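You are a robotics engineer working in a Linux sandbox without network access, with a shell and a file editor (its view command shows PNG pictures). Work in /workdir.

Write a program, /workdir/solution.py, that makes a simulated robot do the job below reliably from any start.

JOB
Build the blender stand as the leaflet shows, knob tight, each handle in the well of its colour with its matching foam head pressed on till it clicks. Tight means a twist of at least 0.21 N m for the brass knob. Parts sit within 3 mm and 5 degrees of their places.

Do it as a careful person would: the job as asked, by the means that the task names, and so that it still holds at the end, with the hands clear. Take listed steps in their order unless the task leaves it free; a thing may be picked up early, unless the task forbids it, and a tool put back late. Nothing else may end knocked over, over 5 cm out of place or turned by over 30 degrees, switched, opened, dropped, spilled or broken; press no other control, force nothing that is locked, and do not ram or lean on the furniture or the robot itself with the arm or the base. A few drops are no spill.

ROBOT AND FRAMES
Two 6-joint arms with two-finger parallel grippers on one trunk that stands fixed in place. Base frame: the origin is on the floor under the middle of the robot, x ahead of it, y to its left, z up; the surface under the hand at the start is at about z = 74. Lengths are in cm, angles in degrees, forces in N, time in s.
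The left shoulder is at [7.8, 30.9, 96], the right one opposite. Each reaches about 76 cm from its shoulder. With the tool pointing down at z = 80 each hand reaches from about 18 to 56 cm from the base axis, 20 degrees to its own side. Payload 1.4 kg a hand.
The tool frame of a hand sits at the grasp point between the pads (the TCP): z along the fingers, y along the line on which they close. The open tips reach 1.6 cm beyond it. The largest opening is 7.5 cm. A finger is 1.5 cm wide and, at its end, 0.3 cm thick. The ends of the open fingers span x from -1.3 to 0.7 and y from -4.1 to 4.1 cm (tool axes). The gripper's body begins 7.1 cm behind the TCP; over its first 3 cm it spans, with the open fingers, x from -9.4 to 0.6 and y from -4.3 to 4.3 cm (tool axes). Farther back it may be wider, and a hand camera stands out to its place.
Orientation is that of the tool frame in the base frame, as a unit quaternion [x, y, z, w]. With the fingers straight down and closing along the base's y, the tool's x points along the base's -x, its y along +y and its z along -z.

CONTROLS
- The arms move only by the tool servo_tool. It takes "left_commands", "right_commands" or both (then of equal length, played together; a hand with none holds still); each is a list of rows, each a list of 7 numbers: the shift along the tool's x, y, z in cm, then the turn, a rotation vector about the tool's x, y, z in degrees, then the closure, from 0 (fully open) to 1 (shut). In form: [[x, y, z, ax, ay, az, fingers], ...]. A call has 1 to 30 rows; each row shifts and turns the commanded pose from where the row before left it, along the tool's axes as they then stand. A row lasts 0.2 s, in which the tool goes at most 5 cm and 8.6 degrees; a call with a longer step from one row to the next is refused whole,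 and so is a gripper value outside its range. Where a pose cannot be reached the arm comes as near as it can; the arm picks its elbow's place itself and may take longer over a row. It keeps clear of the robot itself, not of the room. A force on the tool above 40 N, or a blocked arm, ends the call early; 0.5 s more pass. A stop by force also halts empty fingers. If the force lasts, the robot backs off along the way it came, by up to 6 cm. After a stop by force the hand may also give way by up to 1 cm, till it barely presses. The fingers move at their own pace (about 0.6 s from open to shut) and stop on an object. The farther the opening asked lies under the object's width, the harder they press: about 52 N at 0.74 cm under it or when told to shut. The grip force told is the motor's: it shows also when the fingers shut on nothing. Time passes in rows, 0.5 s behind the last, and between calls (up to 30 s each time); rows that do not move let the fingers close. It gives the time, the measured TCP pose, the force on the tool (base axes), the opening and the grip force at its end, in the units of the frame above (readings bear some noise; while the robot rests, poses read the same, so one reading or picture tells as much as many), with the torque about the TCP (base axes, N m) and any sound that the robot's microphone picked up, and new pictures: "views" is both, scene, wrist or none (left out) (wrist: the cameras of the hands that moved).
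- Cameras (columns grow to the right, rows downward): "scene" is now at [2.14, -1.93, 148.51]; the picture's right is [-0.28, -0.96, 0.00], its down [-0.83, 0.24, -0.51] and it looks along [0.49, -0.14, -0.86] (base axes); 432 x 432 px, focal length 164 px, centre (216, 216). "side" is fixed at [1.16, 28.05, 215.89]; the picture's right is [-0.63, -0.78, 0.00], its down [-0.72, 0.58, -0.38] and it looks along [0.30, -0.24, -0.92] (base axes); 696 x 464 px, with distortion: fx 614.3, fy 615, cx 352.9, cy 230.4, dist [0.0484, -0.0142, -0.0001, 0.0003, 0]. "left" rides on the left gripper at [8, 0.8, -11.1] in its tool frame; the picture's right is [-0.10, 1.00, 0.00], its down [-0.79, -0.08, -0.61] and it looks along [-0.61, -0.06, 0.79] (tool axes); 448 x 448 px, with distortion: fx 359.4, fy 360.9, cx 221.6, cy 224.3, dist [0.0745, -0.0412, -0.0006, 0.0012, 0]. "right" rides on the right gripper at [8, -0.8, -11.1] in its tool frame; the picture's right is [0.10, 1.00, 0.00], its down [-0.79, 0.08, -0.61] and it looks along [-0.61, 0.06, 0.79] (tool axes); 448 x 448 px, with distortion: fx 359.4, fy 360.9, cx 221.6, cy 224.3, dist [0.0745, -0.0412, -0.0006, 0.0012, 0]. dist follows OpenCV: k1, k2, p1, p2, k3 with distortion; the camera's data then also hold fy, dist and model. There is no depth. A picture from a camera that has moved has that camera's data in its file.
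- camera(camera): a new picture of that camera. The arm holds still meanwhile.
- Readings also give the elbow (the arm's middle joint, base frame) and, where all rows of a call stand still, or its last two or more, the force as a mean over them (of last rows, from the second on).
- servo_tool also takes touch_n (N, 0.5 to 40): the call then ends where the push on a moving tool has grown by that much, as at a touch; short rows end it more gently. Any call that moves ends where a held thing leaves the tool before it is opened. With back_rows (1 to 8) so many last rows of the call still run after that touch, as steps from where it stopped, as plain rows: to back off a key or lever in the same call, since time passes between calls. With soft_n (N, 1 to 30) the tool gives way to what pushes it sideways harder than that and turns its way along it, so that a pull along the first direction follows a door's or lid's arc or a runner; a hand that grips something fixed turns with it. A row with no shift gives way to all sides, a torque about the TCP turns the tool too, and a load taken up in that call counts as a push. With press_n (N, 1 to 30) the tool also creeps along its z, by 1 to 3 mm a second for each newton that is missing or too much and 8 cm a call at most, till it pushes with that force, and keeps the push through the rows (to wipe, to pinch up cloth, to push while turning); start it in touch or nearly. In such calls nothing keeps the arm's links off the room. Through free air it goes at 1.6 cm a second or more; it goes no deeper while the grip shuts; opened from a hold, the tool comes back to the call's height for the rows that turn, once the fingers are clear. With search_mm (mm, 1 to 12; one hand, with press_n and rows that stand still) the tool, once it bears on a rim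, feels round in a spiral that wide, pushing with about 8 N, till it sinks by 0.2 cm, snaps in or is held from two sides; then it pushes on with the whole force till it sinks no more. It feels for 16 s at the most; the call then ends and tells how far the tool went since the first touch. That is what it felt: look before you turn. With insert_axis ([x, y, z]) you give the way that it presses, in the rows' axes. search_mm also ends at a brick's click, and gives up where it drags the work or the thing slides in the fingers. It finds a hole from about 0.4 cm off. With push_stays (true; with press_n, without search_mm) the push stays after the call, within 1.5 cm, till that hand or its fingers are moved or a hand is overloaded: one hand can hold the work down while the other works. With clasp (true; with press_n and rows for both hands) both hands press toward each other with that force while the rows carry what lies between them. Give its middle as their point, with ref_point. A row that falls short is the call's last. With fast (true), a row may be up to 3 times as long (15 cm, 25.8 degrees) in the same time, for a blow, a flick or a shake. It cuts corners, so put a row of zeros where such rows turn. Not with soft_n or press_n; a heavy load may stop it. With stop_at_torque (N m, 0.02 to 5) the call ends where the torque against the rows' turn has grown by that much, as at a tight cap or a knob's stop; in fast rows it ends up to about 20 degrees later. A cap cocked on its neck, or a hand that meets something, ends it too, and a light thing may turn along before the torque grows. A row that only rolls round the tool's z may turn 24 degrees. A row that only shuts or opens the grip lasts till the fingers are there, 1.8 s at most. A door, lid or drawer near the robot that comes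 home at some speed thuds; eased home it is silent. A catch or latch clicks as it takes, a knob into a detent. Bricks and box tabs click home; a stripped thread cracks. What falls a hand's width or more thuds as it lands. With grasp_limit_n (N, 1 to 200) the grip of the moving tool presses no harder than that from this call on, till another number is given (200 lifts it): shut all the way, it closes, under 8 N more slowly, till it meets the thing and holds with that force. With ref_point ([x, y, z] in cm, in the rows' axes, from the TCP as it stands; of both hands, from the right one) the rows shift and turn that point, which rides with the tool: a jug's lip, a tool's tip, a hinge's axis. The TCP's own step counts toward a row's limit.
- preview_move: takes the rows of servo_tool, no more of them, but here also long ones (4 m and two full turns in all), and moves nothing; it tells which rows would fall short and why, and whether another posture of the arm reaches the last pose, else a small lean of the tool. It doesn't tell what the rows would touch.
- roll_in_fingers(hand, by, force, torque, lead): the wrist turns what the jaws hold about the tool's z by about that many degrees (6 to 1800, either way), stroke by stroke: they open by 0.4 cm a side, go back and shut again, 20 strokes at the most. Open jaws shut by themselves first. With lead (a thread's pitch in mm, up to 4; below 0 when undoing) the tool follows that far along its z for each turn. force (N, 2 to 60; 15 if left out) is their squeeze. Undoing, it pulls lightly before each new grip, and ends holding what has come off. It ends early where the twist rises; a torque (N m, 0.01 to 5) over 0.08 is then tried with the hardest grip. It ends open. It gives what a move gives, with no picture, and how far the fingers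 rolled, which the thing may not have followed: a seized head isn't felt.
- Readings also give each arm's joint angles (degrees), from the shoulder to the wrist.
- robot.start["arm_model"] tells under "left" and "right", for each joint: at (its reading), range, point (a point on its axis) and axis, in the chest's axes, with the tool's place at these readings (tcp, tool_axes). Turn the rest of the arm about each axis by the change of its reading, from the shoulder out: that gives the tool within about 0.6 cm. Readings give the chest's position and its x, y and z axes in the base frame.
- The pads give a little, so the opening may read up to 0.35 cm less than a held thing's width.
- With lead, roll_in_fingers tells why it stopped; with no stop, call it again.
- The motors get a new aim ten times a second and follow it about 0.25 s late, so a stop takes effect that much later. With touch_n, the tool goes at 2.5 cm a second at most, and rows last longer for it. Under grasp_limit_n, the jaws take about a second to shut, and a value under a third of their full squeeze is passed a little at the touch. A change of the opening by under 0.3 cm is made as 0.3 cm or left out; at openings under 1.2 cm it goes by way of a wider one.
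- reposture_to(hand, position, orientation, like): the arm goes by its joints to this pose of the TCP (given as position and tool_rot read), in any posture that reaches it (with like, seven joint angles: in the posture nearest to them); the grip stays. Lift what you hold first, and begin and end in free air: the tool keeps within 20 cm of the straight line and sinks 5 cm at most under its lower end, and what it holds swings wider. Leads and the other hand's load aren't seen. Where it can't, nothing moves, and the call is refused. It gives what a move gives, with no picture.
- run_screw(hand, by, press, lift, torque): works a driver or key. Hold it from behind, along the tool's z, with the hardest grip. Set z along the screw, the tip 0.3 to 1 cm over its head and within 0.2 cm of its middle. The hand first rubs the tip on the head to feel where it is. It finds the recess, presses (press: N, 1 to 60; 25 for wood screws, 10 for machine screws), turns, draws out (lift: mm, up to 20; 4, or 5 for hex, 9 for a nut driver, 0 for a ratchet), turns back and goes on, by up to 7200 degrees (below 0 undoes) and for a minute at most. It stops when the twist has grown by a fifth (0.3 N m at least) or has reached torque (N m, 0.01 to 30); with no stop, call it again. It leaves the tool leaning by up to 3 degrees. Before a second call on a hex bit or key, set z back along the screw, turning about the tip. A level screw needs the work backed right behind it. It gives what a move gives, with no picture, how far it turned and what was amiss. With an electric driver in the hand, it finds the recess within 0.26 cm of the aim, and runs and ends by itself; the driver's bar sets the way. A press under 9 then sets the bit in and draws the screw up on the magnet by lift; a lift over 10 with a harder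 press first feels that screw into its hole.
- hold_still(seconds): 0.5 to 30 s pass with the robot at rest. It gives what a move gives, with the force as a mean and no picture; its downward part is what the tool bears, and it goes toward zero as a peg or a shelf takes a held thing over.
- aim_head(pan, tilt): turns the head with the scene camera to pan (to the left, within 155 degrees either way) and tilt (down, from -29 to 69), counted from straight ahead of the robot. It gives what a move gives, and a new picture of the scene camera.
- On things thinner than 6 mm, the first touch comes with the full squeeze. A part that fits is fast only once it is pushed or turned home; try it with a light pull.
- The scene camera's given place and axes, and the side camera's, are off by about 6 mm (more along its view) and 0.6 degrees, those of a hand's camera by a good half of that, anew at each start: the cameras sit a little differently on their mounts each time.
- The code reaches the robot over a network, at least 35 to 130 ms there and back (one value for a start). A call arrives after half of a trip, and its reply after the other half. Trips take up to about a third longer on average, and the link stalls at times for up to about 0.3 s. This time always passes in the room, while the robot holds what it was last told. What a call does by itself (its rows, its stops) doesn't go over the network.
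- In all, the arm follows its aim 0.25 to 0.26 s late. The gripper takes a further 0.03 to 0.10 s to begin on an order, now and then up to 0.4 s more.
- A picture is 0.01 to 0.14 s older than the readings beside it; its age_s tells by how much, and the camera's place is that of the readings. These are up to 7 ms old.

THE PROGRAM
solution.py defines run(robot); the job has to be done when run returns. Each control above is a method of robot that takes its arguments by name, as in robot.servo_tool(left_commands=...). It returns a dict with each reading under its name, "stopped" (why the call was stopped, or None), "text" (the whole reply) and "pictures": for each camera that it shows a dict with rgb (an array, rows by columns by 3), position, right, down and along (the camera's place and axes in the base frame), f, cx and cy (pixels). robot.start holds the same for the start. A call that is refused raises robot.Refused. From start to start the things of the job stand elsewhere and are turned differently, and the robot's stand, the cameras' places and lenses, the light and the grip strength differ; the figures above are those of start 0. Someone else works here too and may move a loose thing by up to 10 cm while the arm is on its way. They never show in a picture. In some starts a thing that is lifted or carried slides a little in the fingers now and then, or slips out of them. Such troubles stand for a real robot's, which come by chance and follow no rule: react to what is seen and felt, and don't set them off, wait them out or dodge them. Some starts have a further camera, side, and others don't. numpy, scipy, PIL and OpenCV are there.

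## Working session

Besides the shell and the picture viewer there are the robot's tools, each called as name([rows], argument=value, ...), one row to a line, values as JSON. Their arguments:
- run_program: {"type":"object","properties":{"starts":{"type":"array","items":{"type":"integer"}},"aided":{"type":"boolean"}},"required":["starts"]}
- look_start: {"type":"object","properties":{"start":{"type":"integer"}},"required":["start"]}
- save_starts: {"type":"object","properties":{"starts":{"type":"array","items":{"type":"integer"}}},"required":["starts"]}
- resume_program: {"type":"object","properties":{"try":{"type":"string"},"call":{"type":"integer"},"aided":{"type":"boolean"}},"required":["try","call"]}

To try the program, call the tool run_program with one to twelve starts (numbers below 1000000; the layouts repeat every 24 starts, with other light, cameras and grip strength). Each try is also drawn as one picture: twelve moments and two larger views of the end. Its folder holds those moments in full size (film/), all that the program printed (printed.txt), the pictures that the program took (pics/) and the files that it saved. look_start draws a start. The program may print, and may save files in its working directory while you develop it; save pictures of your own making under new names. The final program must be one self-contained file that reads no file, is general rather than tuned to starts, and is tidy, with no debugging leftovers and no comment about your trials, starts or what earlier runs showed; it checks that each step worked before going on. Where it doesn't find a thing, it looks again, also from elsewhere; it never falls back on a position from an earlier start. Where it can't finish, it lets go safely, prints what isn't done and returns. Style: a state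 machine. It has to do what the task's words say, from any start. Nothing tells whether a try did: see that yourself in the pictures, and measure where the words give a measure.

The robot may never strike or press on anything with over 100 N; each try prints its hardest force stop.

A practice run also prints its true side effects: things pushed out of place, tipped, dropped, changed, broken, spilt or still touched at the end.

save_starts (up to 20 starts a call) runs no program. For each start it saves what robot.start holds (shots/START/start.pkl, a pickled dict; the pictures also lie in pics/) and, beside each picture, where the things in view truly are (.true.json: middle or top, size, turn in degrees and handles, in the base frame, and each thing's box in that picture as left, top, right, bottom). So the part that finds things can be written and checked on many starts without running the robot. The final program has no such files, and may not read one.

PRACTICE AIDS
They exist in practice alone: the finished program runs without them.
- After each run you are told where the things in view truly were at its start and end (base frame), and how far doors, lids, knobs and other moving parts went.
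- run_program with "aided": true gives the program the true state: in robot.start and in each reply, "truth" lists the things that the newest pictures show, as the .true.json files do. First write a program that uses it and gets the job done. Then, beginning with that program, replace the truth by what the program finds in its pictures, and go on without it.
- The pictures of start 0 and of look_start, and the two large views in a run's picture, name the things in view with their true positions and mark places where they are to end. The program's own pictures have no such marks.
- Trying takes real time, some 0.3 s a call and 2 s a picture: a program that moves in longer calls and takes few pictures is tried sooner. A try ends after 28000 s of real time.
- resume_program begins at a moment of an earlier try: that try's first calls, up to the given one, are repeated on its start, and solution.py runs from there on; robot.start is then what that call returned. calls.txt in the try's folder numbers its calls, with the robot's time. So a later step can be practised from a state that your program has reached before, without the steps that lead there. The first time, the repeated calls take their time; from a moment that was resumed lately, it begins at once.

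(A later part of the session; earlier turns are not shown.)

View /workdir/v/show.png

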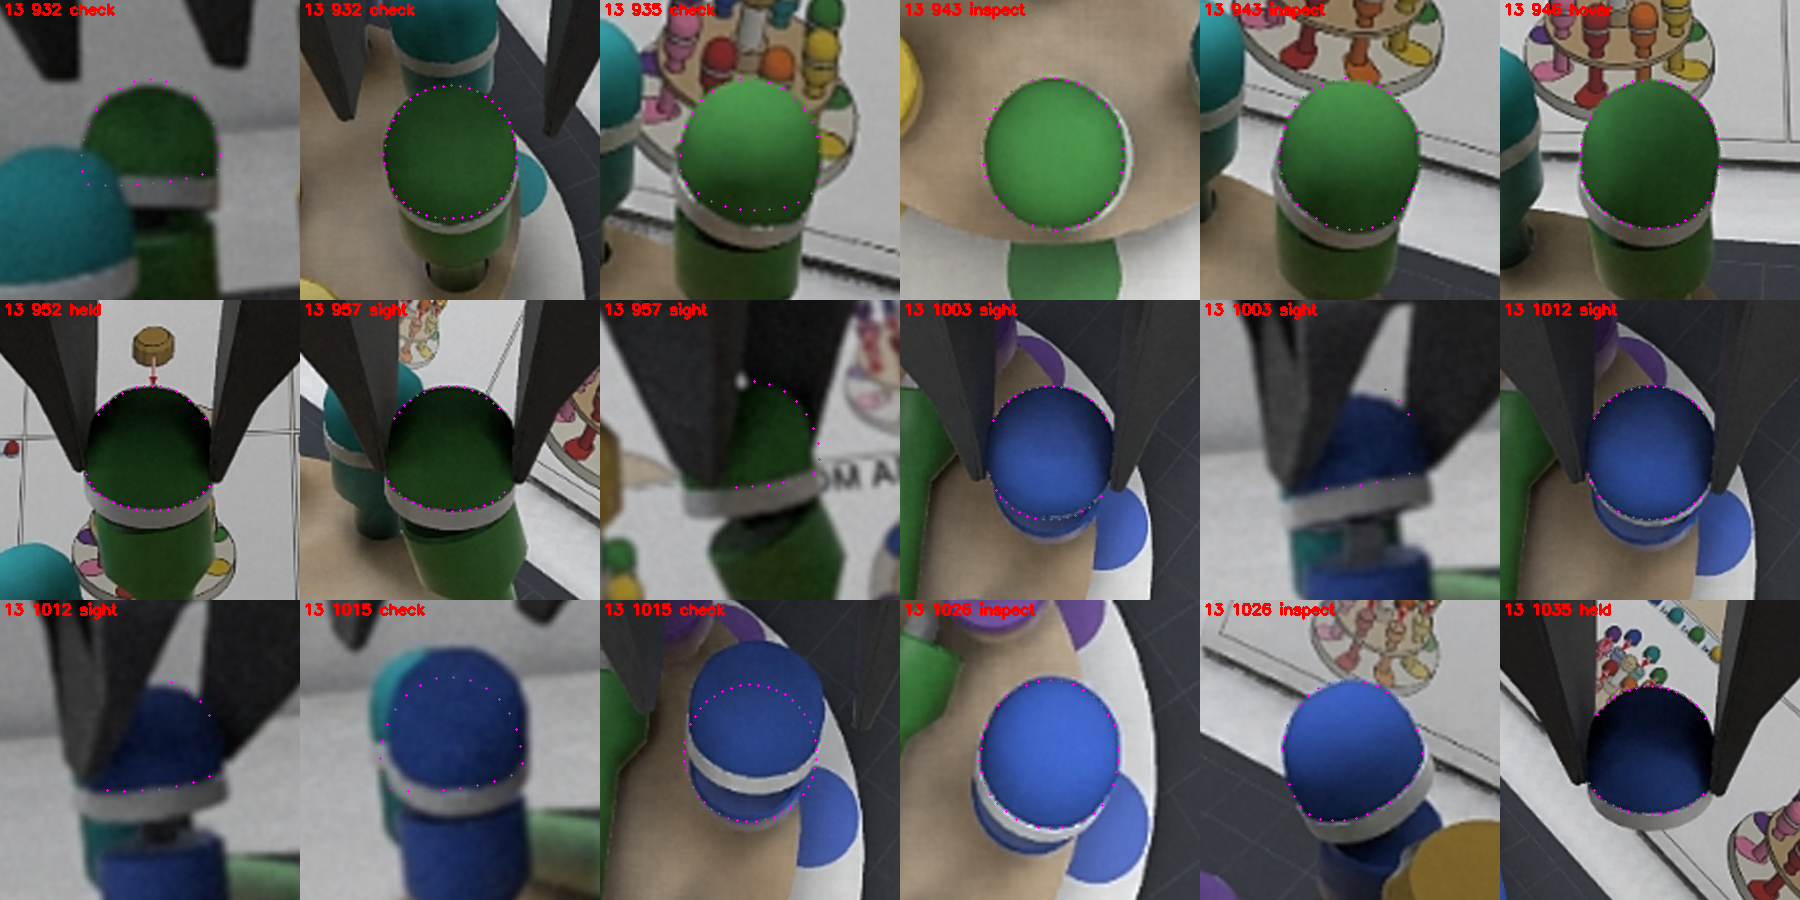

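```bash
cd /workdir; wc -l src/*.py dev/*.py; cat src/a_geom.py src/b_view.py
```

```text
   188 src/a_geom.py
   122 src/b_view.py
   179 src/c_fit.py
    31 src/d_hand.py
   179 src/e_parts.py
   159 src/f_bench.py
   202 src/g_find.py
   101 src/g_measure.py
   246 src/h_arm.py
   240 src/i_plan.py
   128 src/j_scout.py
   168 src/j_seat.py
   266 src/k_job.py
    12 dev/b1.py
     9 dev/b2.py
    15 dev/big.py
    54 dev/cal1.py
    46 dev/cal2.py
    17 dev/cal3.py
    37 dev/cal4.py
    34 dev/cal5.py
   476 dev/core.py
    14 dev/dump.py
    31 dev/e1.py
    43 dev/e2.py
    50 dev/e3.py
    36 dev/e4.py
    37 dev/e5.py
    25 dev/e6.py
    26 dev/e7.py
     8 dev/ed.py
    10 dev/h1.py
    15 dev/h2.py
    17 dev/h3.py
    19 dev/h4.py
    10 dev/k1.py
    18 dev/k2.py
    31 dev/kin0.py
    11 dev/lib.py
    44 dev/lib0.py
    33 dev/meas1.py
    27 dev/meas2.py
    17 dev/mos.py
    21 dev/p1.py
    11 dev/plot.py
     5 dev/q1.py
    43 dev/replay.py
     3 dev/rp.py
    16 dev/s1.py
    21 dev/s2.py
    18 dev/sc.py
    21 dev/sc2.py
    20 dev/sc3.py
    10 dev/sh.py
     6 dev/slim.py
    12 dev/sv.py
    17 dev/t.py
    14 dev/t10.py
    19 dev/t11.py
    20 dev/t12.py
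     8 dev/t13.py
    25 dev/t14.py
    14 dev/t2.py
    26 dev/t3.py
     7 dev/t4.py
    10 dev/t5.py
    27 dev/t6.py
    22 dev/t7.py
    39 dev/tail.py
     7 dev/truth.py
    50 dev/vis0.py
    12 dev/w1.py
     9 dev/w2.py
    12 dev/x1.py
     8 dev/x2.py
    16 dev/x3.py
  4000 total
"""Builds the blender stand: spacer, disc, sleeve and knob on the post, then the handles, then their foam heads.

Lengths are in cm and angles in degrees. Poses are 4 x 4 matrices in the robot's base frame.
"""
import copy
import itertools
import math
from collections import Counter, namedtuple

import cv2
import numpy as np
from scipy.optimize import least_squares, minimize
from scipy.spatial import ConvexHull
from scipy.spatial.distance import cdist
from scipy.spatial.transform import Rotation

# ---------------------------------------------------------------------------------------------- geometry

X, Y, Z = np.eye(3)


def unit(v):
    v = np.asarray(v, float)
    return v / np.maximum(np.linalg.norm(v, axis=-1, keepdims=True), 1e-12)


def turn(vector):
    """Rotation matrices for rotation vectors in degrees."""
    v = np.radians(np.asarray(vector, float))
    angle = np.linalg.norm(v, axis=-1)[..., None, None]
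    x, y, z = np.moveaxis(unit(v), -1, 0)
    k = np.stack([0 * x, -z, y, z, 0 * x, -x, -y, x, 0 * x], -1).reshape(v.shape[:-1] + (3, 3))
    return np.eye(3) + np.sin(angle) * k + (1 - np.cos(angle)) * (k @ k)


def about(axis, angle):
    return turn(np.asarray(angle, float)[..., None] * axis)


def turn_of(matrix):
    return np.degrees(Rotation.from_matrix(matrix).as_rotvec())


def angle_between(a, b):
    return math.degrees(math.atan2(np.linalg.norm(np.cross(a, b)), np.dot(a, b)))


def swing(a, b):
    """The smallest rotation that takes direction a to direction b."""
    axis = np.cross(a, b)
    if np.linalg.norm(axis) < 1e-9:
        axis = np.cross(a, X if abs(unit(a)[0]) < 0.9 else Y)
    return about(unit(axis), angle_between(a, b))


def pose(position=(0, 0, 0), rotation=np.eye(3)):
    position, rotation = np.asarray(position, float), np.asarray(rotation, float)
    out = np.zeros(np.broadcast_shapes(position.shape[:-1], rotation.shape[:-2]) + (4, 4))
    out[..., :3, :3], out[..., :3, 3], out[..., 3, 3] = rotation, position, 1
    return out


def inverse(t):
    rotation = np.swapaxes(t[..., :3, :3], -1, -2)
    return pose(-(rotation @ t[..., :3, 3:])[..., 0], rotation)


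def apply(t, points):
    return np.asarray(points, float) @ np.swapaxes(t[..., :3, :3], -1, -2) + (
        t[..., None, :3, 3] if t.ndim > 2 else t[:3, 3])


def shifted(t, shift):
    out = np.array(t)
    out[..., :3, 3] += shift
    return out


def nudged(t, step):
    """The pose after a shift and a turn along its own axes."""
    return t @ pose(step[:3], turn(step[3:6]))


def step_to(a, b):
    d = inverse(a) @ b
    return np.r_[d[:3, 3], turn_of(d[:3, :3])]


def heading(v):
    return math.degrees(math.atan2(v[1], v[0]))


def slope_of(place):
    return angle_between(place[:3, 2], Z)


def wrap(angle, period=360.0):
    return (angle + period / 2) % period - period / 2


def from_edge(aside, above):
    """The distance from a block, given the distances from its side and from its top; negative within it."""
    return np.hypot(np.maximum(aside, 0), np.maximum(above, 0)) + np.minimum(np.maximum(aside, above), 0)


def nearest_rotation(matrix):
    u, _, v = np.linalg.svd(matrix)
    return u @ v


DOWN = np.diag([-1.0, 1.0, -1.0])


def attitude(yaw, tilt):
    """Tool orientation: facing toward yaw, the fingers tilted forward from straight down."""
    return about(Z, yaw) @ about(Y, -np.asarray(tilt, float)) @ DOWN


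# ---------------------------------------------------------------------------------------------- kinematics

HANDS = ("left", "right")
SIDE = {"left": 1.0, "right": -1.0}
SHOULDER_OFFSET, UPPER_ARM, FOREARM, WRIST_DROP = 2.0, 26.4, np.array([24.5, 6.0]), 7.4
WRIST_IN_TOOL = np.array([-4.4, 0.0, -16.63])


class Kinematics:
    """One arm. Its six angles are counted alike for both arms: yaw, three pitches, side bend and roll."""

    def __init__(self, hand, model):
        self.root = np.array([6.0, 30.0 * SIDE[hand], 96.0])
        self.sign = np.array([-SIDE[hand], 1, 1, 1, -SIDE[hand], -SIDE[hand]])
        self.limits = np.sort([self.from_reading(end) for end in np.transpose(model["range"])], axis=0)

    def from_reading(self, angles):
        return (np.array(angles, float)[[0, 1, 3, 4, 5, 6]] - [0, 0, 0, 0, 90, 0]) * self.sign

    def chain(self, q):
        """The tool's pose, and a point and the axis of each joint."""
        q = np.asarray(q, float)
        r1 = about(Z, q[..., 0])
        r2 = r1 @ about(Y, q[..., 1])
        r3 = r2 @ about(Y, q[..., 2] - 90)
        r4 = r3 @ about(Y, q[..., 3] - 90)
        r5 = r4 @ about(X, -q[..., 4])
        r6 = r5 @ about(Z, -q[..., 5]) @ DOWN
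        shoulder = self.root + r1 @ (SHOULDER_OFFSET * X)
        elbow = shoulder + r2 @ (UPPER_ARM * Z)
        bend = elbow + r3 @ (FOREARM[0] * X + FOREARM[1] * Z)
        wrist = bend - r4 @ (WRIST_DROP * Z)
        points = np.stack([self.root + 0 * shoulder, shoulder, elbow, bend, wrist, wrist], -2)
        axes = np.stack([r1 @ Z, r1 @ Y, r1 @ Y, r1 @ Y, -r4 @ X, -r5 @ Z], -2)
        return pose(wrist - r6 @ WRIST_IN_TOOL, r6), points, axes

    def forward(self, q):
        return self.chain(q)[0]

    def slopes(self, q, tip=(0, 0, 0)):
        """The tool's pose, and how a point of it shifts and how it turns for a degree of each joint."""
        tool, points, axes = self.chain(q)
        return tool, np.c_[np.radians(np.cross(axes, apply(tool, tip) - points)), axes].T

    def sharpened(self, q, position, rotation):
        """Joint angles from their rounded readings and the rounded pose of the tool."""
        tool, slopes = self.slopes(q)
        weights = np.repeat([10.0, 0.8], 3)
        misses = np.r_[position - tool[:3, 3], turn_of(rotation @ tool[:3, :3].T)] * weights
        return q + np.linalg.lstsq(np.r_[slopes * weights[:, None], np.eye(6)], np.r_[misses, np.zeros(6)], None)[0]

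    def solve(self, tool):
        """Joint angles for tool poses, and how many degrees they keep from the joints' ends."""
        wrist = tool[..., :3, 3] + tool[..., :3, :3] @ WRIST_IN_TOOL - self.root
        yaw = np.degrees(np.arctan2(wrist[..., 1], wrist[..., 0]))
        m = about(Z, -yaw) @ tool[..., :3, :3] @ DOWN
        pitch = np.arctan2(m[..., 0, 2], m[..., 2, 2])
        side = np.degrees(np.arcsin(np.clip(m[..., 1, 2], -1, 1)))
        roll = -np.degrees(np.arctan2(m[..., 1, 0], m[..., 1, 1]))
        out = np.hypot(wrist[..., 0], wrist[..., 1]) + WRIST_DROP * np.sin(pitch) - SHOULDER_OFFSET
        up = wrist[..., 2] + WRIST_DROP * np.cos(pitch)
        forearm = np.linalg.norm(FOREARM)
        cosine = (out ** 2 + up ** 2 - UPPER_ARM ** 2 - forearm ** 2) / (2 * UPPER_ARM * forearm)
        fold = np.arccos(np.clip(cosine, -1, 1))
        lift = np.degrees(np.arctan2(out, up) - np.arctan2(forearm * np.sin(fold), UPPER_ARM + forearm * np.cos(fold)))
        elbow = np.degrees(fold + math.atan2(FOREARM[1], FOREARM[0]))
        q = np.stack([yaw, lift, elbow, np.degrees(pitch) + 180 - lift - elbow, side, roll], -1)
        margin = np.minimum(q - self.limits[0], self.limits[1] - q).min(-1)
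        margin = np.minimum(margin, np.where(abs(cosine) < 1, np.degrees(fold) - 15, -30 * abs(cosine)))
        return q, margin


# ---------------------------------------------------------------------------------------------- pictures

COLOURS = ("teal", "blue", "purple", "pink", "red", "orange", "yellow", "green")  # the wells, counter-clockwise
MATERIALS = {  # hue, its spread, least and most saturation
    "teal": (181, 22, 0.35, 2), "blue": (224, 18, 0.35, 2), "purple": (271, 22, 0.3, 2), "pink": (333, 17, 0.2, 2),
    "red": (361, 11, 0.35, 2), "orange": (23, 10, 0.55, 2), "yellow": (49, 10, 0.5, 2), "green": (118, 26, 0.3, 2),
    "wood": (34, 11, 0.16, 0.56), "brass": (40, 8, 0.47, 2)}


def ramp(value, low, high):
    return np.clip((value - low) / (high - low), 0, 1)


class View:
    """A picture with its camera. The pose has the picture's right, its down and the line of sight as axes."""

    def __init__(self, picture, gain=(1, 1, 1)):
        self.rgb = np.asarray(picture["rgb"], np.float32) * np.asarray(gain, np.float32)
        self.size = np.array(self.rgb.shape[1::-1])
        axes = np.array([picture["right"], picture["down"], picture["along"]], float).T
        self.pose = pose(picture["position"], nearest_rotation(axes))
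        self.focal = np.array([picture["f"], picture.get("fy", picture["f"])], float)
        self.centre = np.array([picture["cx"], picture["cy"]], float)
        self.dist = np.array(picture.get("dist", np.zeros(5)), float)
        hsv = cv2.cvtColor(cv2.GaussianBlur(self.rgb, (0, 0), 0.7), cv2.COLOR_RGB2HSV)
        self.hue, self.saturation, self.value = np.moveaxis(hsv, -1, 0)
        self.masks, self.hands, self.free = {}, [], np.ones(self.rgb.shape[:2], np.float32)

    @property
    def eye(self):
        return self.pose[:3, 3]

    def project(self, points):
        p = (np.asarray(points, float) - self.eye) @ self.pose[:3, :3]
        x, y = np.moveaxis(np.clip(p[..., :2] / np.maximum(p[..., 2:], 0.1), -1.6, 1.6), -1, 0)
        k1, k2, p1, p2, k3 = self.dist
        r = np.minimum(x * x + y * y, 1.5)
        radial = 1 + r * (k1 + r * (k2 + r * k3))
        bent = np.stack([x * radial + 2 * p1 * x * y + p2 * (r + 2 * x * x),
                         y * radial + p1 * (r + 2 * y * y) + 2 * p2 * x * y], -1)
        return bent * self.focal + self.centre

    def rays(self, pixels):
        flat = ((np.asarray(pixels, float) - self.centre) / self.focal).reshape(-1, 1, 2)
        straight = cv2.undistortPoints(flat, np.eye(3), self.dist).reshape(-1, 2)
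        return unit(np.c_[straight, np.ones(len(straight))] @ self.pose[:3, :3].T)

    def on_level(self, pixels, height):
        rays = self.rays(pixels)
        return self.eye + rays * ((height - self.eye[2]) / np.minimum(rays[:, 2], -1e-3))[:, None]

    def shows(self, pixels, border=3):
        return ((pixels >= border) & (pixels <= self.size - 1 - border)).all(-1)

    def mask(self, kind):
        """How much each pixel looks like a material, from 0 to 1."""
        if kind not in self.masks:
            self.masks[kind] = self.likeness(kind).astype(np.float32)
        return self.masks[kind]

    def likeness(self, kind):
        hue, saturation, value = self.hue, self.saturation, self.value
        if kind == "bright":
            return self.rgb.mean(2) / 255
        if kind == "white":
            return np.maximum(ramp(saturation, 0.3, 0.18), ramp(value, 60, 40))
        if kind == "drawing":
            return cv2.GaussianBlur(ramp(saturation * value, 12, 40), (0, 0), 1.5)
        middle, width, least, most = MATERIALS[kind]
        return (ramp(abs(wrap(hue - middle)), width + 3, width - 3) * ramp(saturation, least - 0.06, least + 0.06)
                * ramp(saturation, most + 0.06, most - 0.06) * ramp(saturation * value, 7, 17))

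    def cover(self, shapes, border=4):
        """Notes which pixels are hidden by shapes in front of the camera."""
        free = np.ones_like(self.free)
        for shape, place in shapes:
            for piece, _, pixels in shape.outlines(self, place):
                if (apply(place, piece.middle) - self.eye) @ self.pose[:3, 2] > 2:
                    cv2.fillConvexPoly(free, np.rint(pixels).astype(np.int32), 0)
        self.free = self.free * cv2.erode(free, np.ones((2 * border + 1,) * 2, np.uint8))

    def without(self, shapes):
        """The same picture with some more shapes left out."""
        view = copy.copy(self)
        view.cover(shapes, 2)
        return view


def sample(image, pixels, smooth=cv2.INTER_LINEAR):
    pixels = np.asarray(pixels, np.float32)
    grid = pixels.reshape(-1, pixels.shape[-2], 2)
    out = cv2.remap(image, grid[..., 0], grid[..., 1], smooth, borderMode=cv2.BORDER_CONSTANT)
    return out.reshape(pixels.shape[:-1] + image.shape[2:])


def level_grid(low, high, height, step):
    x, y = np.meshgrid(np.arange(low[0], high[0], step), np.arange(low[1], high[1], step), indexing="ij")
    return np.stack([x, y, 0 * x + height], -1)


TABLE_TOP, MAT_TOP, PLATE_TOP, DISC_TOP = 74.0, 74.8, 76.6, 80.6


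def spot_plate(view, low, high):
    """Rough pose of the base plate within a rectangle, from the ring of its colours, and how well they match."""
    step, reach = 0.4, 20
    grid = level_grid(np.subtract(low, reach * step), np.add(high, reach * step), PLATE_TOP, step)
    pixels = view.project(grid)
    fields = [cv2.GaussianBlur(sample(view.mask(colour), pixels), (0, 0), 1.5) for colour in COLOURS]
    rows, columns = np.array(grid.shape[:2]) - 2 * reach
    best = (0.0, None)
    for yaw in np.arange(0, 360, 4.0):
        score = 0
        for k, field in enumerate(fields):
            i, j = np.rint(about(Z, yaw + 45 * k)[:2, 0] * 7.8 / step).astype(int) + reach
            score = score + field[i:i + rows, j:j + columns]
        i, j = np.unravel_index(score.argmax(), score.shape)
        if score[i, j] > best[0]:
            best = (float(score[i, j]), pose(grid[i + reach, j + reach], about(Z, yaw)))
    return best[1], best[0]
```

```bash
cd /workdir; cat src/c_fit.py src/d_hand.py src/e_parts.py
```

```text
# ---------------------------------------------------------------------------------------------- shapes and fitting

Curve = namedtuple("Curve", "points outward facing kind contrast")
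Fit = namedtuple("Fit", "pose share count spread")


class Piece:
    """A convex solid of one material."""

    def __init__(self, corners, kind=None):
        self.corners, self.kind = np.asarray(corners, float), kind
        self.planes = np.unique(ConvexHull(self.corners).equations.round(4), axis=0)
        self.middle = self.corners.mean(0)
        self.radius = np.linalg.norm(self.corners - self.middle, axis=1).max()

    def distance(self, points):
        """About how far points lie outside it; never more than they do."""
        return (points @ self.planes[:, :3].T + self.planes[:, 3]).max(-1)

    def crossed(self, eye, points, grow=0.0):
        """Whether the lines from the eye to the points pass through it."""
        out = np.zeros(len(points), bool)
        near = np.linalg.norm(np.cross(unit(points - eye), self.middle - eye), axis=1) < self.radius + 2 * abs(grow)
        if near.any():
            start = self.planes[:, :3] @ eye + self.planes[:, 3] - grow
            slope = (points[near] - eye) @ self.planes[:, :3].T
            share = -start / np.where(abs(slope) < 1e-9, 1e-9, slope)
            out[near] = np.where(slope < 0, share, 0).max(1) < np.minimum(np.where(slope >= 0, share, 1).min(1), 1)
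        return out


def ring(radius, height, count=32, centre=(0, 0)):
    angles = np.arange(count) * 2 * np.pi / count
    return np.c_[centre[0] + radius * np.cos(angles), centre[1] + radius * np.sin(angles), np.full(count, height)]


def lathed(profile, kind=None, count=32):
    return Piece(np.vstack([ring(radius, height, count) for radius, height in profile]), kind)


def block(low, high, kind=None):
    return Piece([[x, y, z] for x in (low[0], high[0]) for y in (low[1], high[1]) for z in (low[2], high[2])], kind)


def circle(radius, height, kind, count, centre=(0, 0), hole=False, contrast=0.9, facing=1):
    outward = ring(-1.0 if hole else 1.0, 0.0, count)
    return Curve(ring(radius, height, count, centre), outward, facing * Z, kind, contrast)


class Shape:
    """A thing in its own frame, z up from its foot: convex pieces, and edges that lie on its flat faces."""

    def __init__(self, pieces=(), curves=(), sheen=0.0):
        self.pieces, self.curves, self.sheen = list(pieces), list(curves), sheen

    def __add__(self, other):
        return Shape(self.pieces + other.pieces, self.curves + other.curves)

    def placed(self, place):
        rotation = place[:3, :3]
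        return Shape([Piece(apply(place, piece.corners), piece.kind) for piece in self.pieces],
                     [curve._replace(points=apply(place, curve.points), outward=curve.outward @ rotation.T,
                                     facing=rotation @ curve.facing) for curve in self.curves])

    def hides(self, place, eye, points, grow):
        back = inverse(place)
        eye, points = apply(back, eye), apply(back, points)
        return np.any([piece.crossed(eye, points, grow) for piece in self.pieces] + [np.zeros(len(points), bool)], 0)

    def outlines(self, view, place):
        """For each piece its outline in a picture: the corners on it and their pixels."""
        for piece in self.pieces:
            pixels = view.project(apply(place, piece.corners))
            order = cv2.convexHull(pixels.astype(np.float32), returnPoints=False)[:, 0]
            yield piece, piece.corners[order], pixels[order]

    def marks(self, view, place, hiders=(), gap=4.0):
        """Points on the edges that a picture should show: place, outward direction, material and contrast."""
        eye = apply(inverse(place), view.eye)
        groups = []
        for piece, corners, pixels in self.outlines(view, place):
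            sides = np.roll(pixels, -1, 0) - pixels
            ends = np.cumsum(np.linalg.norm(sides, axis=1))
            if piece.kind is None or ends[-1] < 4 * gap:
                continue
            spots = np.linspace(0, ends[-1], min(int(ends[-1] / gap), 120), endpoint=False) + 0.01
            i = np.searchsorted(ends, spots)
            share = 1 - (ends[i] - spots) / np.linalg.norm(sides[i], axis=1)
            along = (np.roll(corners, -1, 0) - corners)[i]
            points = corners[i] + along * share[:, None]
            outward = unit(np.cross(along, points - eye))
            outward *= np.sign(((points - piece.middle) * outward).sum(1))[:, None]
            beyond = eye + (points + 0.06 * outward - eye) * 2
            keep = np.ones(len(points), bool)
            for other in self.pieces:
                if other is not piece:
                    keep &= ~other.crossed(eye, beyond if other.kind == piece.kind else points, -0.01)
            groups.append((points[keep], outward[keep], piece.kind, 0.0 if piece.kind == "white" else 0.9))
        for curve in self.curves:
            sight = unit(eye - curve.points)
            keep = (sight @ curve.facing > 0.15) & ~self.hides(pose(), eye, curve.points + 0.03 * curve.facing, 0)
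            outward = unit(np.cross(np.cross(curve.facing, curve.outward), sight))
            outward *= np.sign((outward * curve.outward).sum(1))[:, None]
            groups.append((curve.points[keep], outward[keep], curve.kind, curve.contrast))
        for points, outward, kind, contrast in groups:
            world = apply(place, points)
            keep = view.shows(view.project(world))
            for shape, where in hiders:
                keep[keep] = ~shape.hides(where, view.eye, world[keep], 0.12)
            if keep.any():
                yield points[keep], outward[keep], kind, contrast


def find_edges(view, pixels, normals, kind, contrast, span, sheen=0.0):
    """Along each normal, the offset of the likeliest edge of a material, and whether there is one.

    A glossy flank mirrors what is round it, so its own colour may begin as many pixels within as sheen says.
    """
    steps = np.arange(-span - 2.5, span + 2.6, 0.5)
    line = pixels[:, None] + normals[:, None] * steps[:, None]
    colour = sample(view.rgb, line, cv2.INTER_CUBIC)
    likeness = sample(view.mask(kind), line)
    change = np.linalg.norm(colour[:, 4:] + colour[:, 3:-1] - colour[:, 1:-3] - colour[:, :-4], axis=2) / 2
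    before, strength, after = change[:, 1:-3], change[:, 2:-2], change[:, 3:-1]
    inside, outside, offsets = likeness[:, :-8], likeness[:, 8:], steps[4:-4]
    for share in (0.25, 0.5, 0.75, 1.0) if sheen else ():
        deeper = sample(view.mask(kind), line[:, :-8] - normals[:, None] * share * sheen)
        inside = np.maximum(inside, deeper * (1 - 0.3 * share))
    match = ramp(inside - outside, 0, 0.1) if kind == "bright" else inside * (1 - contrast * outside)
    match = np.maximum(match, 0.3 * (sheen > 0))
    score = (np.sqrt(np.minimum(strength, 60)) * match * (strength >= before) * (strength >= after)
             * np.exp(-0.5 * (offsets / span) ** 2))
    at = np.arange(len(pixels)), score.argmax(1)
    bend = np.minimum(before[at] - 2 * strength[at] + after[at], -1e-6)
    offset = offsets[at[1]] + np.clip(0.25 * (before[at] - after[at]) / bend, -0.3, 0.3)
    return offset, (score[at] > 0) & (match[at] > 0.25) & (strength[at] > 7)


def fit(sights, shape, start, pivot, sigma, spans=(7, 4, 2.5, 2), slack=0.05):
    """Moves a shape from its start pose till its edges lie on those in the pictures.

    Each sight is a view with the things that may hide the shape in it; each picture may be off by slack pixels.
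    The shape shifts and turns along the pivot's axes, and sigma says how far it is expected to. The result tells
    what share of its edges was found, and the covariance of the step.
    """
    sigma, local = np.r_[sigma, np.repeat(np.ones(len(sights)) * slack, 2)], inverse(pivot) @ start
    x = np.zeros(len(sigma))
    for span in spans:
        place, found, expected = nudged(pivot, x) @ local, [], 0
        for k, (view, hiders) in enumerate(sights):
            groups = [(np.zeros((0, 3)), np.zeros((0, 2)), np.zeros((0, 2)))]
            for points, outward, kind, contrast in shape.marks(view, place, hiders):
                pixels = view.project(apply(place, points))
                normals = unit(view.project(apply(place, points + 0.01 * outward)) - pixels)
                pixels = pixels + x[6 + 2 * k:8 + 2 * k]
                sheen = shape.sheen * view.focal[0] / np.linalg.norm(place[:3, 3] - view.eye)
                offset, ok = find_edges(view, pixels, normals, kind, contrast, span, sheen)
                expected += len(points)
                groups.append((points[ok], normals[ok], (pixels + normals * offset[:, None])[ok]))
            found.append((view, *map(np.vstack, zip(*groups))))
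        if sum(len(points) for _, points, _, _ in found) < 6:
            return Fit(start, 0.0, 0, np.diag(sigma[:6] ** 2))

        def misses(x):
            moved = nudged(pivot, x) @ local
            return np.concatenate([((view.project(apply(moved, points)) + shift - edges) * normals).sum(1)
                                   for (view, points, normals, edges), shift in zip(found, x[6:].reshape(-1, 2))])

        for scale in (0.6, 0.4, 0.25, 0.2):
            error = misses(x)
            slope = np.array([(misses(x + 1e-3 * e) - error) / 1e-3 for e in np.eye(len(x))]).T
            weight = 1.5 / (1 + (error / (scale * span + 0.1)) ** 2)
            info = slope.T @ (slope * weight[:, None]) + np.diag(sigma ** -2)
            x = x - np.linalg.solve(info, slope.T @ (weight * error) + x / sigma ** 2)
        error = misses(x)
    count = int((abs(error) < 1.1).sum())
    return Fit(nudged(pivot, x) @ local, count / expected, count, np.linalg.inv(info)[:6, :6])


# ---------------------------------------------------------------------------------------------- the hand

OPEN = 7.5
PAD = 1.1 * Z  # the point between the pads by which parts are held
PAD_TO_RAIL = 6.7
FINGER_SECTIONS = ((1.6, -0.55, 0.3), (-1.05, -2.9, 1.0), (-3.2, -4.9, 1.9), (-4.7, -9.8, 3.0), (-6.0, -9.8, 3.0))
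FINGERS = {side: Shape([Piece([(x, side * y, z) for z, heel, thick in sections for x in (heel, 0.65) for y in (0, thick)])
                        for sections in (FINGER_SECTIONS[:3], FINGER_SECTIONS[2:])]) for side in (1, -1)}
RAIL = Shape([block((-9.4, -4.5, -8.0), (0.65, 4.5, -5.6))])
BACK_OF_HAND = Shape([block((-7.4, -3, -20), (-1.4, 3, -8)), block((-1.4, -1, -11.6), (7, 1, -10.6)),
                      block((6.4, -2, -12.7), (9.6, 2, -9.5))])
FINGER_BALLS = np.array([(x, y, z, r) for z, y, r, xs in (
    (1.4, 0.2, 0.25, (-0.4, 0.45)), (0.3, 0.35, 0.38, (-1.4, -0.5, 0.3)), (-1.0, 0.55, 0.55, (-2.4, -1.2, 0.1)),
    (-2.6, 0.95, 0.9, (-3.7, -2.0, -0.3)), (-4.8, 1.5, 1.35, (-8.6, -6.6, -4.6, -2.6, -0.6))) for x in xs])
HAND_BALLS = np.array([(x, y, -7.0, 1.3) for x in (-8.4, -5.8, -3.2, -0.6) for y in (-3.3, -1.1, 1.1, 3.3)]
                      + [(-4.4, 0, z, 3.1) for z in (-11, -14.5, -18)] + [(x, 0, -11.1, 0.8) for x in (0.5, 2.5, 4.5)]
                      + [(8, y, -11.1, 1.7) for y in (-0.8, 0.8)])


def hand_shapes(tool, gap, whole=True):
    """The shapes of a hand with their poses; its own camera sees only the front part."""
    fingers = [(shape, tool @ pose(side * gap / 2 * Y)) for side, shape in FINGERS.items()]
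    return fingers + [(RAIL, tool)] + [(BACK_OF_HAND, tool)] * whole


def hand_balls(gap):
    """Balls (x, y, z, radius) that fill the hand, in its tool frame."""
    finger = FINGER_BALLS + [0, gap / 2, 0, 0]
    return np.vstack([finger, finger * [1, -1, 1, 1], HAND_BALLS])


# ---------------------------------------------------------------------------------------------- the parts

STEPS = ("spacer", "disc", "sleeve", "knob", "handle", "head")
WELL_RING, WELL_DEPTH, POST_TOP, STUD_TOP, COLLAR_TOP = 6.2, 0.6, 9.85, 10.95, 7.7


def well(colour):
    return about(Z, 45 * COLOURS.index(colour)) @ X * WELL_RING


def petal(colour):
    """The edge of a well's coloured field, where it is clear of the plate's rim."""
    edge = math.degrees(math.asin(0.3 / 1.74))
    inner, outer = np.linspace(90 + edge, 270 - edge, 8), np.array([-90 - edge, -78, -56, 56, 78, 90 + edge])
    outward = about(Z, np.r_[inner, outer, 90 + edge, -90 - edge]) @ X
    points = (np.r_[[WELL_RING] * 8, [7.94] * 6, 7.07, 7.07][:, None] * X
              + np.r_[[1.2] * 8, [1.5] * 6, 1.35, 1.35][:, None] * outward)
    spin = about(Z, heading(well(colour)))
    return Curve(points @ spin.T, outward @ spin.T, Z, colour, 0.9)


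def bore(height, facing):
    """The mouth of a square bore."""
    outward = np.repeat(ring(-1.0, 0.0, 4), 6, 0)
    along = np.tile(np.linspace(-0.38, 0.38, 6), 4)[:, None] * np.cross(Z, outward)
    return Curve(height * Z - 0.52 * outward + along, outward, facing * Z, "bright", 0.9)


def handle_shape(colour):
    return Shape([lathed([(0.55, 0), (0.68, 0.15), (0.68, 5.5)], colour),
                  lathed([(0.68, 5.5), (1.26, 6.3), (1.26, 7.58), (1.16, 7.7)], colour),
                  lathed([(0.38, 7.7), (0.38, 8.5)], None, 12)], sheen=0.35)


def head_shape(colour):
    dome = [(1.4, 0.5), (1.4, 0.95), (1.31, 1.35), (1.1, 1.73), (0.78, 2.04), (0.38, 2.24), (0.01, 2.3)]
    return Shape([lathed(dome, colour, 24), lathed([(1.44, 0), (1.44, 0.5)])])


PLATE = Shape([lathed([(9.5, -1.8), (9.5, 0)])],
              [petal(c) for c in COLOURS] + [circle(0.75, 0, c, 10, well(c), hole=True) for c in COLOURS]
              + [circle(9.5, 0, "bright", 80)])
FIELDS = {c: Shape([Piece(np.vstack([petal(c).points, petal(c).points - 0.1 * Z, unit(well(c)) * 9.5]))]) for c in COLOURS}
POST = Shape([Piece([(x * half, y * half, z) for half, z in ((0.5, 0), (0.5, POST_TOP - 0.35), (0.35, POST_TOP))
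                     for x in (-1, 1) for y in (-1, 1)], "white"),
              lathed([(0.25, POST_TOP), (0.25, STUD_TOP)], "white", 12)])
SPACER = Shape([lathed([(1.4, 0), (1.4, 3.4)], "wood")], [bore(3.4, 1), bore(0, -1)])
SLEEVE = Shape([lathed([(1.1, 0), (1.1, 4.0)], "white")], [bore(4.0, 1), bore(0, -1)])
KNOB = Shape([lathed([(1.48, 0.4), (1.48, 1.55), (1.2, 2.0)], "brass"), lathed([(1.0, 0), (1.0, 0.4)])],
             [circle(1.2, 2.0, "brass", 48, contrast=0)])
DISC = Shape([lathed([(7.5, 0), (7.5, 0.6)], "wood", 72), lathed([(1.6, 0.6), (1.6, 2.4)], "wood")],
             [bore(2.4, 1)] + [circle(0.75, 0.6, "bright", 14, well(c), hole=True) for c in COLOURS])


def petals_seen(view, plate):
    """The camera's pose mended so that the coloured fields near the plate's rough pose fall on the plate."""
    spots, pixels = [], []
    for colour in COLOURS:
        spot = apply(plate, unit(well(colour)) * 7.65)
        guess = view.project(spot)
        size = np.linalg.norm(view.project(spot + view.pose[:3, 0]) - guess)
        _, _, stats, middles = cv2.connectedComponentsWithStats((view.mask(colour) > 0.5).astype(np.uint8))
        misses = np.linalg.norm(middles[1:] - guess, axis=1) + 1e3 * (stats[1:, 4] < size ** 2)
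        if len(misses) and misses.min() < 2 * size:
            spots.append(unit(well(colour)) * 7.65)
            pixels.append(middles[1 + misses.argmin()])
    if len(spots) < 4:
        return plate

    def misses(step):
        return np.r_[(view.project(apply(nudged(plate, step), spots)) - pixels).ravel() / 2, step / [2, 2, 2, 4, 4, 6]]

    return nudged(plate, least_squares(misses, np.zeros(6), loss="cauchy").x)


class Part:
    """A loose part, round about its z axis.

    Its profile runs from the middle of its foot to that of its top: radius, height, and whether the stretch up to
    there is of its material. It is taken at the height grip, and may be set down by lean from upright. Its seat is
    given in the plate's frame; from entry above that it may touch its mates, the things it goes onto.
    """

    def __init__(self, name, material, shape, profile, grip, lean, seat, entry, mates, square=False):
        self.name, self.material, self.shape, self.profile = name, material, shape, np.array(profile, float)
        self.grip, self.lean, self.seat, self.entry, self.mates, self.square = grip, lean, seat, entry, mates, square
        self.kind = name.split()[-1]
        self.step = STEPS.index(self.kind)
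        self.radius, self.height = self.profile[:, :2].max(0)
        self.width = 2 * self.radius_at(grip)
        self.pose, self.last_seen, self.seated, self.keyed = None, None, False, not square
        stations = []
        for low, high in zip(self.profile, self.profile[1:]):
            side = (high - low)[:2]
            count = math.ceil(np.linalg.norm(side) / max(1.3, self.radius / 2))
            for share in (np.arange(count) + 0.5) / count:
                r, z = low[:2] + side * share
                stations.append((r, z, *unit([side[1], -side[0]]), r * np.linalg.norm(side) / count, high[2]))
        self.stations = np.array(stations)

    @property
    def middle(self):
        return apply(self.pose, self.height / 2 * Z)

    @property
    def outline(self):
        """Its shape without what depends on its spin."""
        return Shape(self.shape.pieces) if self.square else self.shape

    @property
    def known_shape(self):
        return self.shape if self.keyed else self.outline

    @property
    def reversible(self):
        return self.name in ("spacer", "sleeve")

    @property
    def fastens(self):
        """Whether it can't simply be lifted off again."""
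        return self.kind in ("knob", "head")

    def lose(self):
        """It is no longer where it was."""
        if self.pose is not None:
            self.pose, self.last_seen = None, self.middle

    def fills(self, gap):
        """Whether fingers that are shut to a gap may be holding it."""
        return self.width - (1.5 if self.kind == "head" else 0.8) < gap < self.width + 0.4

    def radius_at(self, height):
        return np.interp(height, self.profile[1:-1, 1], self.profile[1:-1, 0])

    def depth(self, axes):
        """How far its lowest point lies under the middle of its foot when its axis points that way."""
        rise = np.asarray(axes)[..., 2:]
        return (self.profile[:, 0] * np.sqrt(np.maximum(1 - rise ** 2, 0)) - self.profile[:, 1] * rise).max(-1)

    def stances(self):
        """Its pose, and the same end for end if that makes no odds."""
        return [self.pose] + [self.pose @ pose(self.height * Z, about(X, 180))] * self.reversible

    def drop(self, dip):
        """How far above its seat the post's tip stops a hand whose fingers dip so much (their z in the base frame)."""
        above = STUD_TOP + 0.5 - self.seat[2] - self.grip - (PAD_TO_RAIL / np.maximum(-dip, 0.1))
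        return np.maximum(above, 0) * self.square

    def balls(self, place):
        """Balls (x, y, z, radius) that cover it."""
        if self.name == "disc":
            balls = np.insert(np.vstack([ring(6.5, 0.3, 24), ring(4, 0.3, 12), [[0, 0, 1]]]), 3, 1.2, axis=1)
        else:
            heights = np.linspace(0.7, self.height - 0.7, math.ceil(self.height))
            balls = np.c_[heights[:, None] * Z, self.radius_at(heights)]
        return np.c_[apply(place, balls[:, :3]), balls[:, 3]]


def tube(radius, height):
    return [(0, 0, 0), (0.58, 0, 0), (radius, 0, 1), (radius, height, 1), (0.58, height, 1), (0, height, 0)]


def all_parts():
    """The loose parts, in the leaflet's order."""
    disc = [(0, 0, 1), (7.5, 0, 1), (7.5, 0.6, 1), (1.6, 0.601, 1), (1.6, 2.4, 1), (0, 2.4, 1)]
    knob = [(0, 0, 1), (1.48, 0, 1), (1.48, 1.95, 1), (0, 1.95, 1)]
    handle = [(0, 0, 1), (0.68, 0, 1), (0.68, 5.5, 1), (1.25, 6.3, 1), (1.25, 7.7, 1), (0.4, 7.7, 1), (0, 8.5, 0)]
    head = [(0, 0, 0), (1.44, 0, 0), (1.42, 0.5, 0), (1.38, 1.1, 1), (1.1, 1.73, 1), (0.55, 2.18, 1), (0, 2.3, 1)]
    parts = [Part("spacer", "wood", SPACER, tube(1.4, 3.4), 2.3, 15, 0 * Z, STUD_TOP, ("post",), True),
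             Part("disc", "wood", DISC, disc, 1.85, 0, 3.4 * Z, STUD_TOP - 3.4, ("post",), True),
             Part("sleeve", "white", SLEEVE, tube(1.1, 4.0), 2.6, 10, 5.8 * Z, STUD_TOP - 5.8, ("post",), True),
             Part("knob", "brass", KNOB, knob, 1.1, 25, 9.8 * Z, STUD_TOP - 9.8, ("post", "sleeve"))]
    parts += [Part(f"{c} handle", c, handle_shape(c), handle, 6.9, 0, well(c) - WELL_DEPTH * Z, 4 + WELL_DEPTH, ())
              for c in COLOURS]
    parts += [Part(f"{c} head", c, head_shape(c), head, 0.9, 25, well(c) + (COLLAR_TOP - WELL_DEPTH) * Z, 0.8,
                   (f"{c} handle",)) for c in COLOURS]
    return {part.name: part for part in parts}
```

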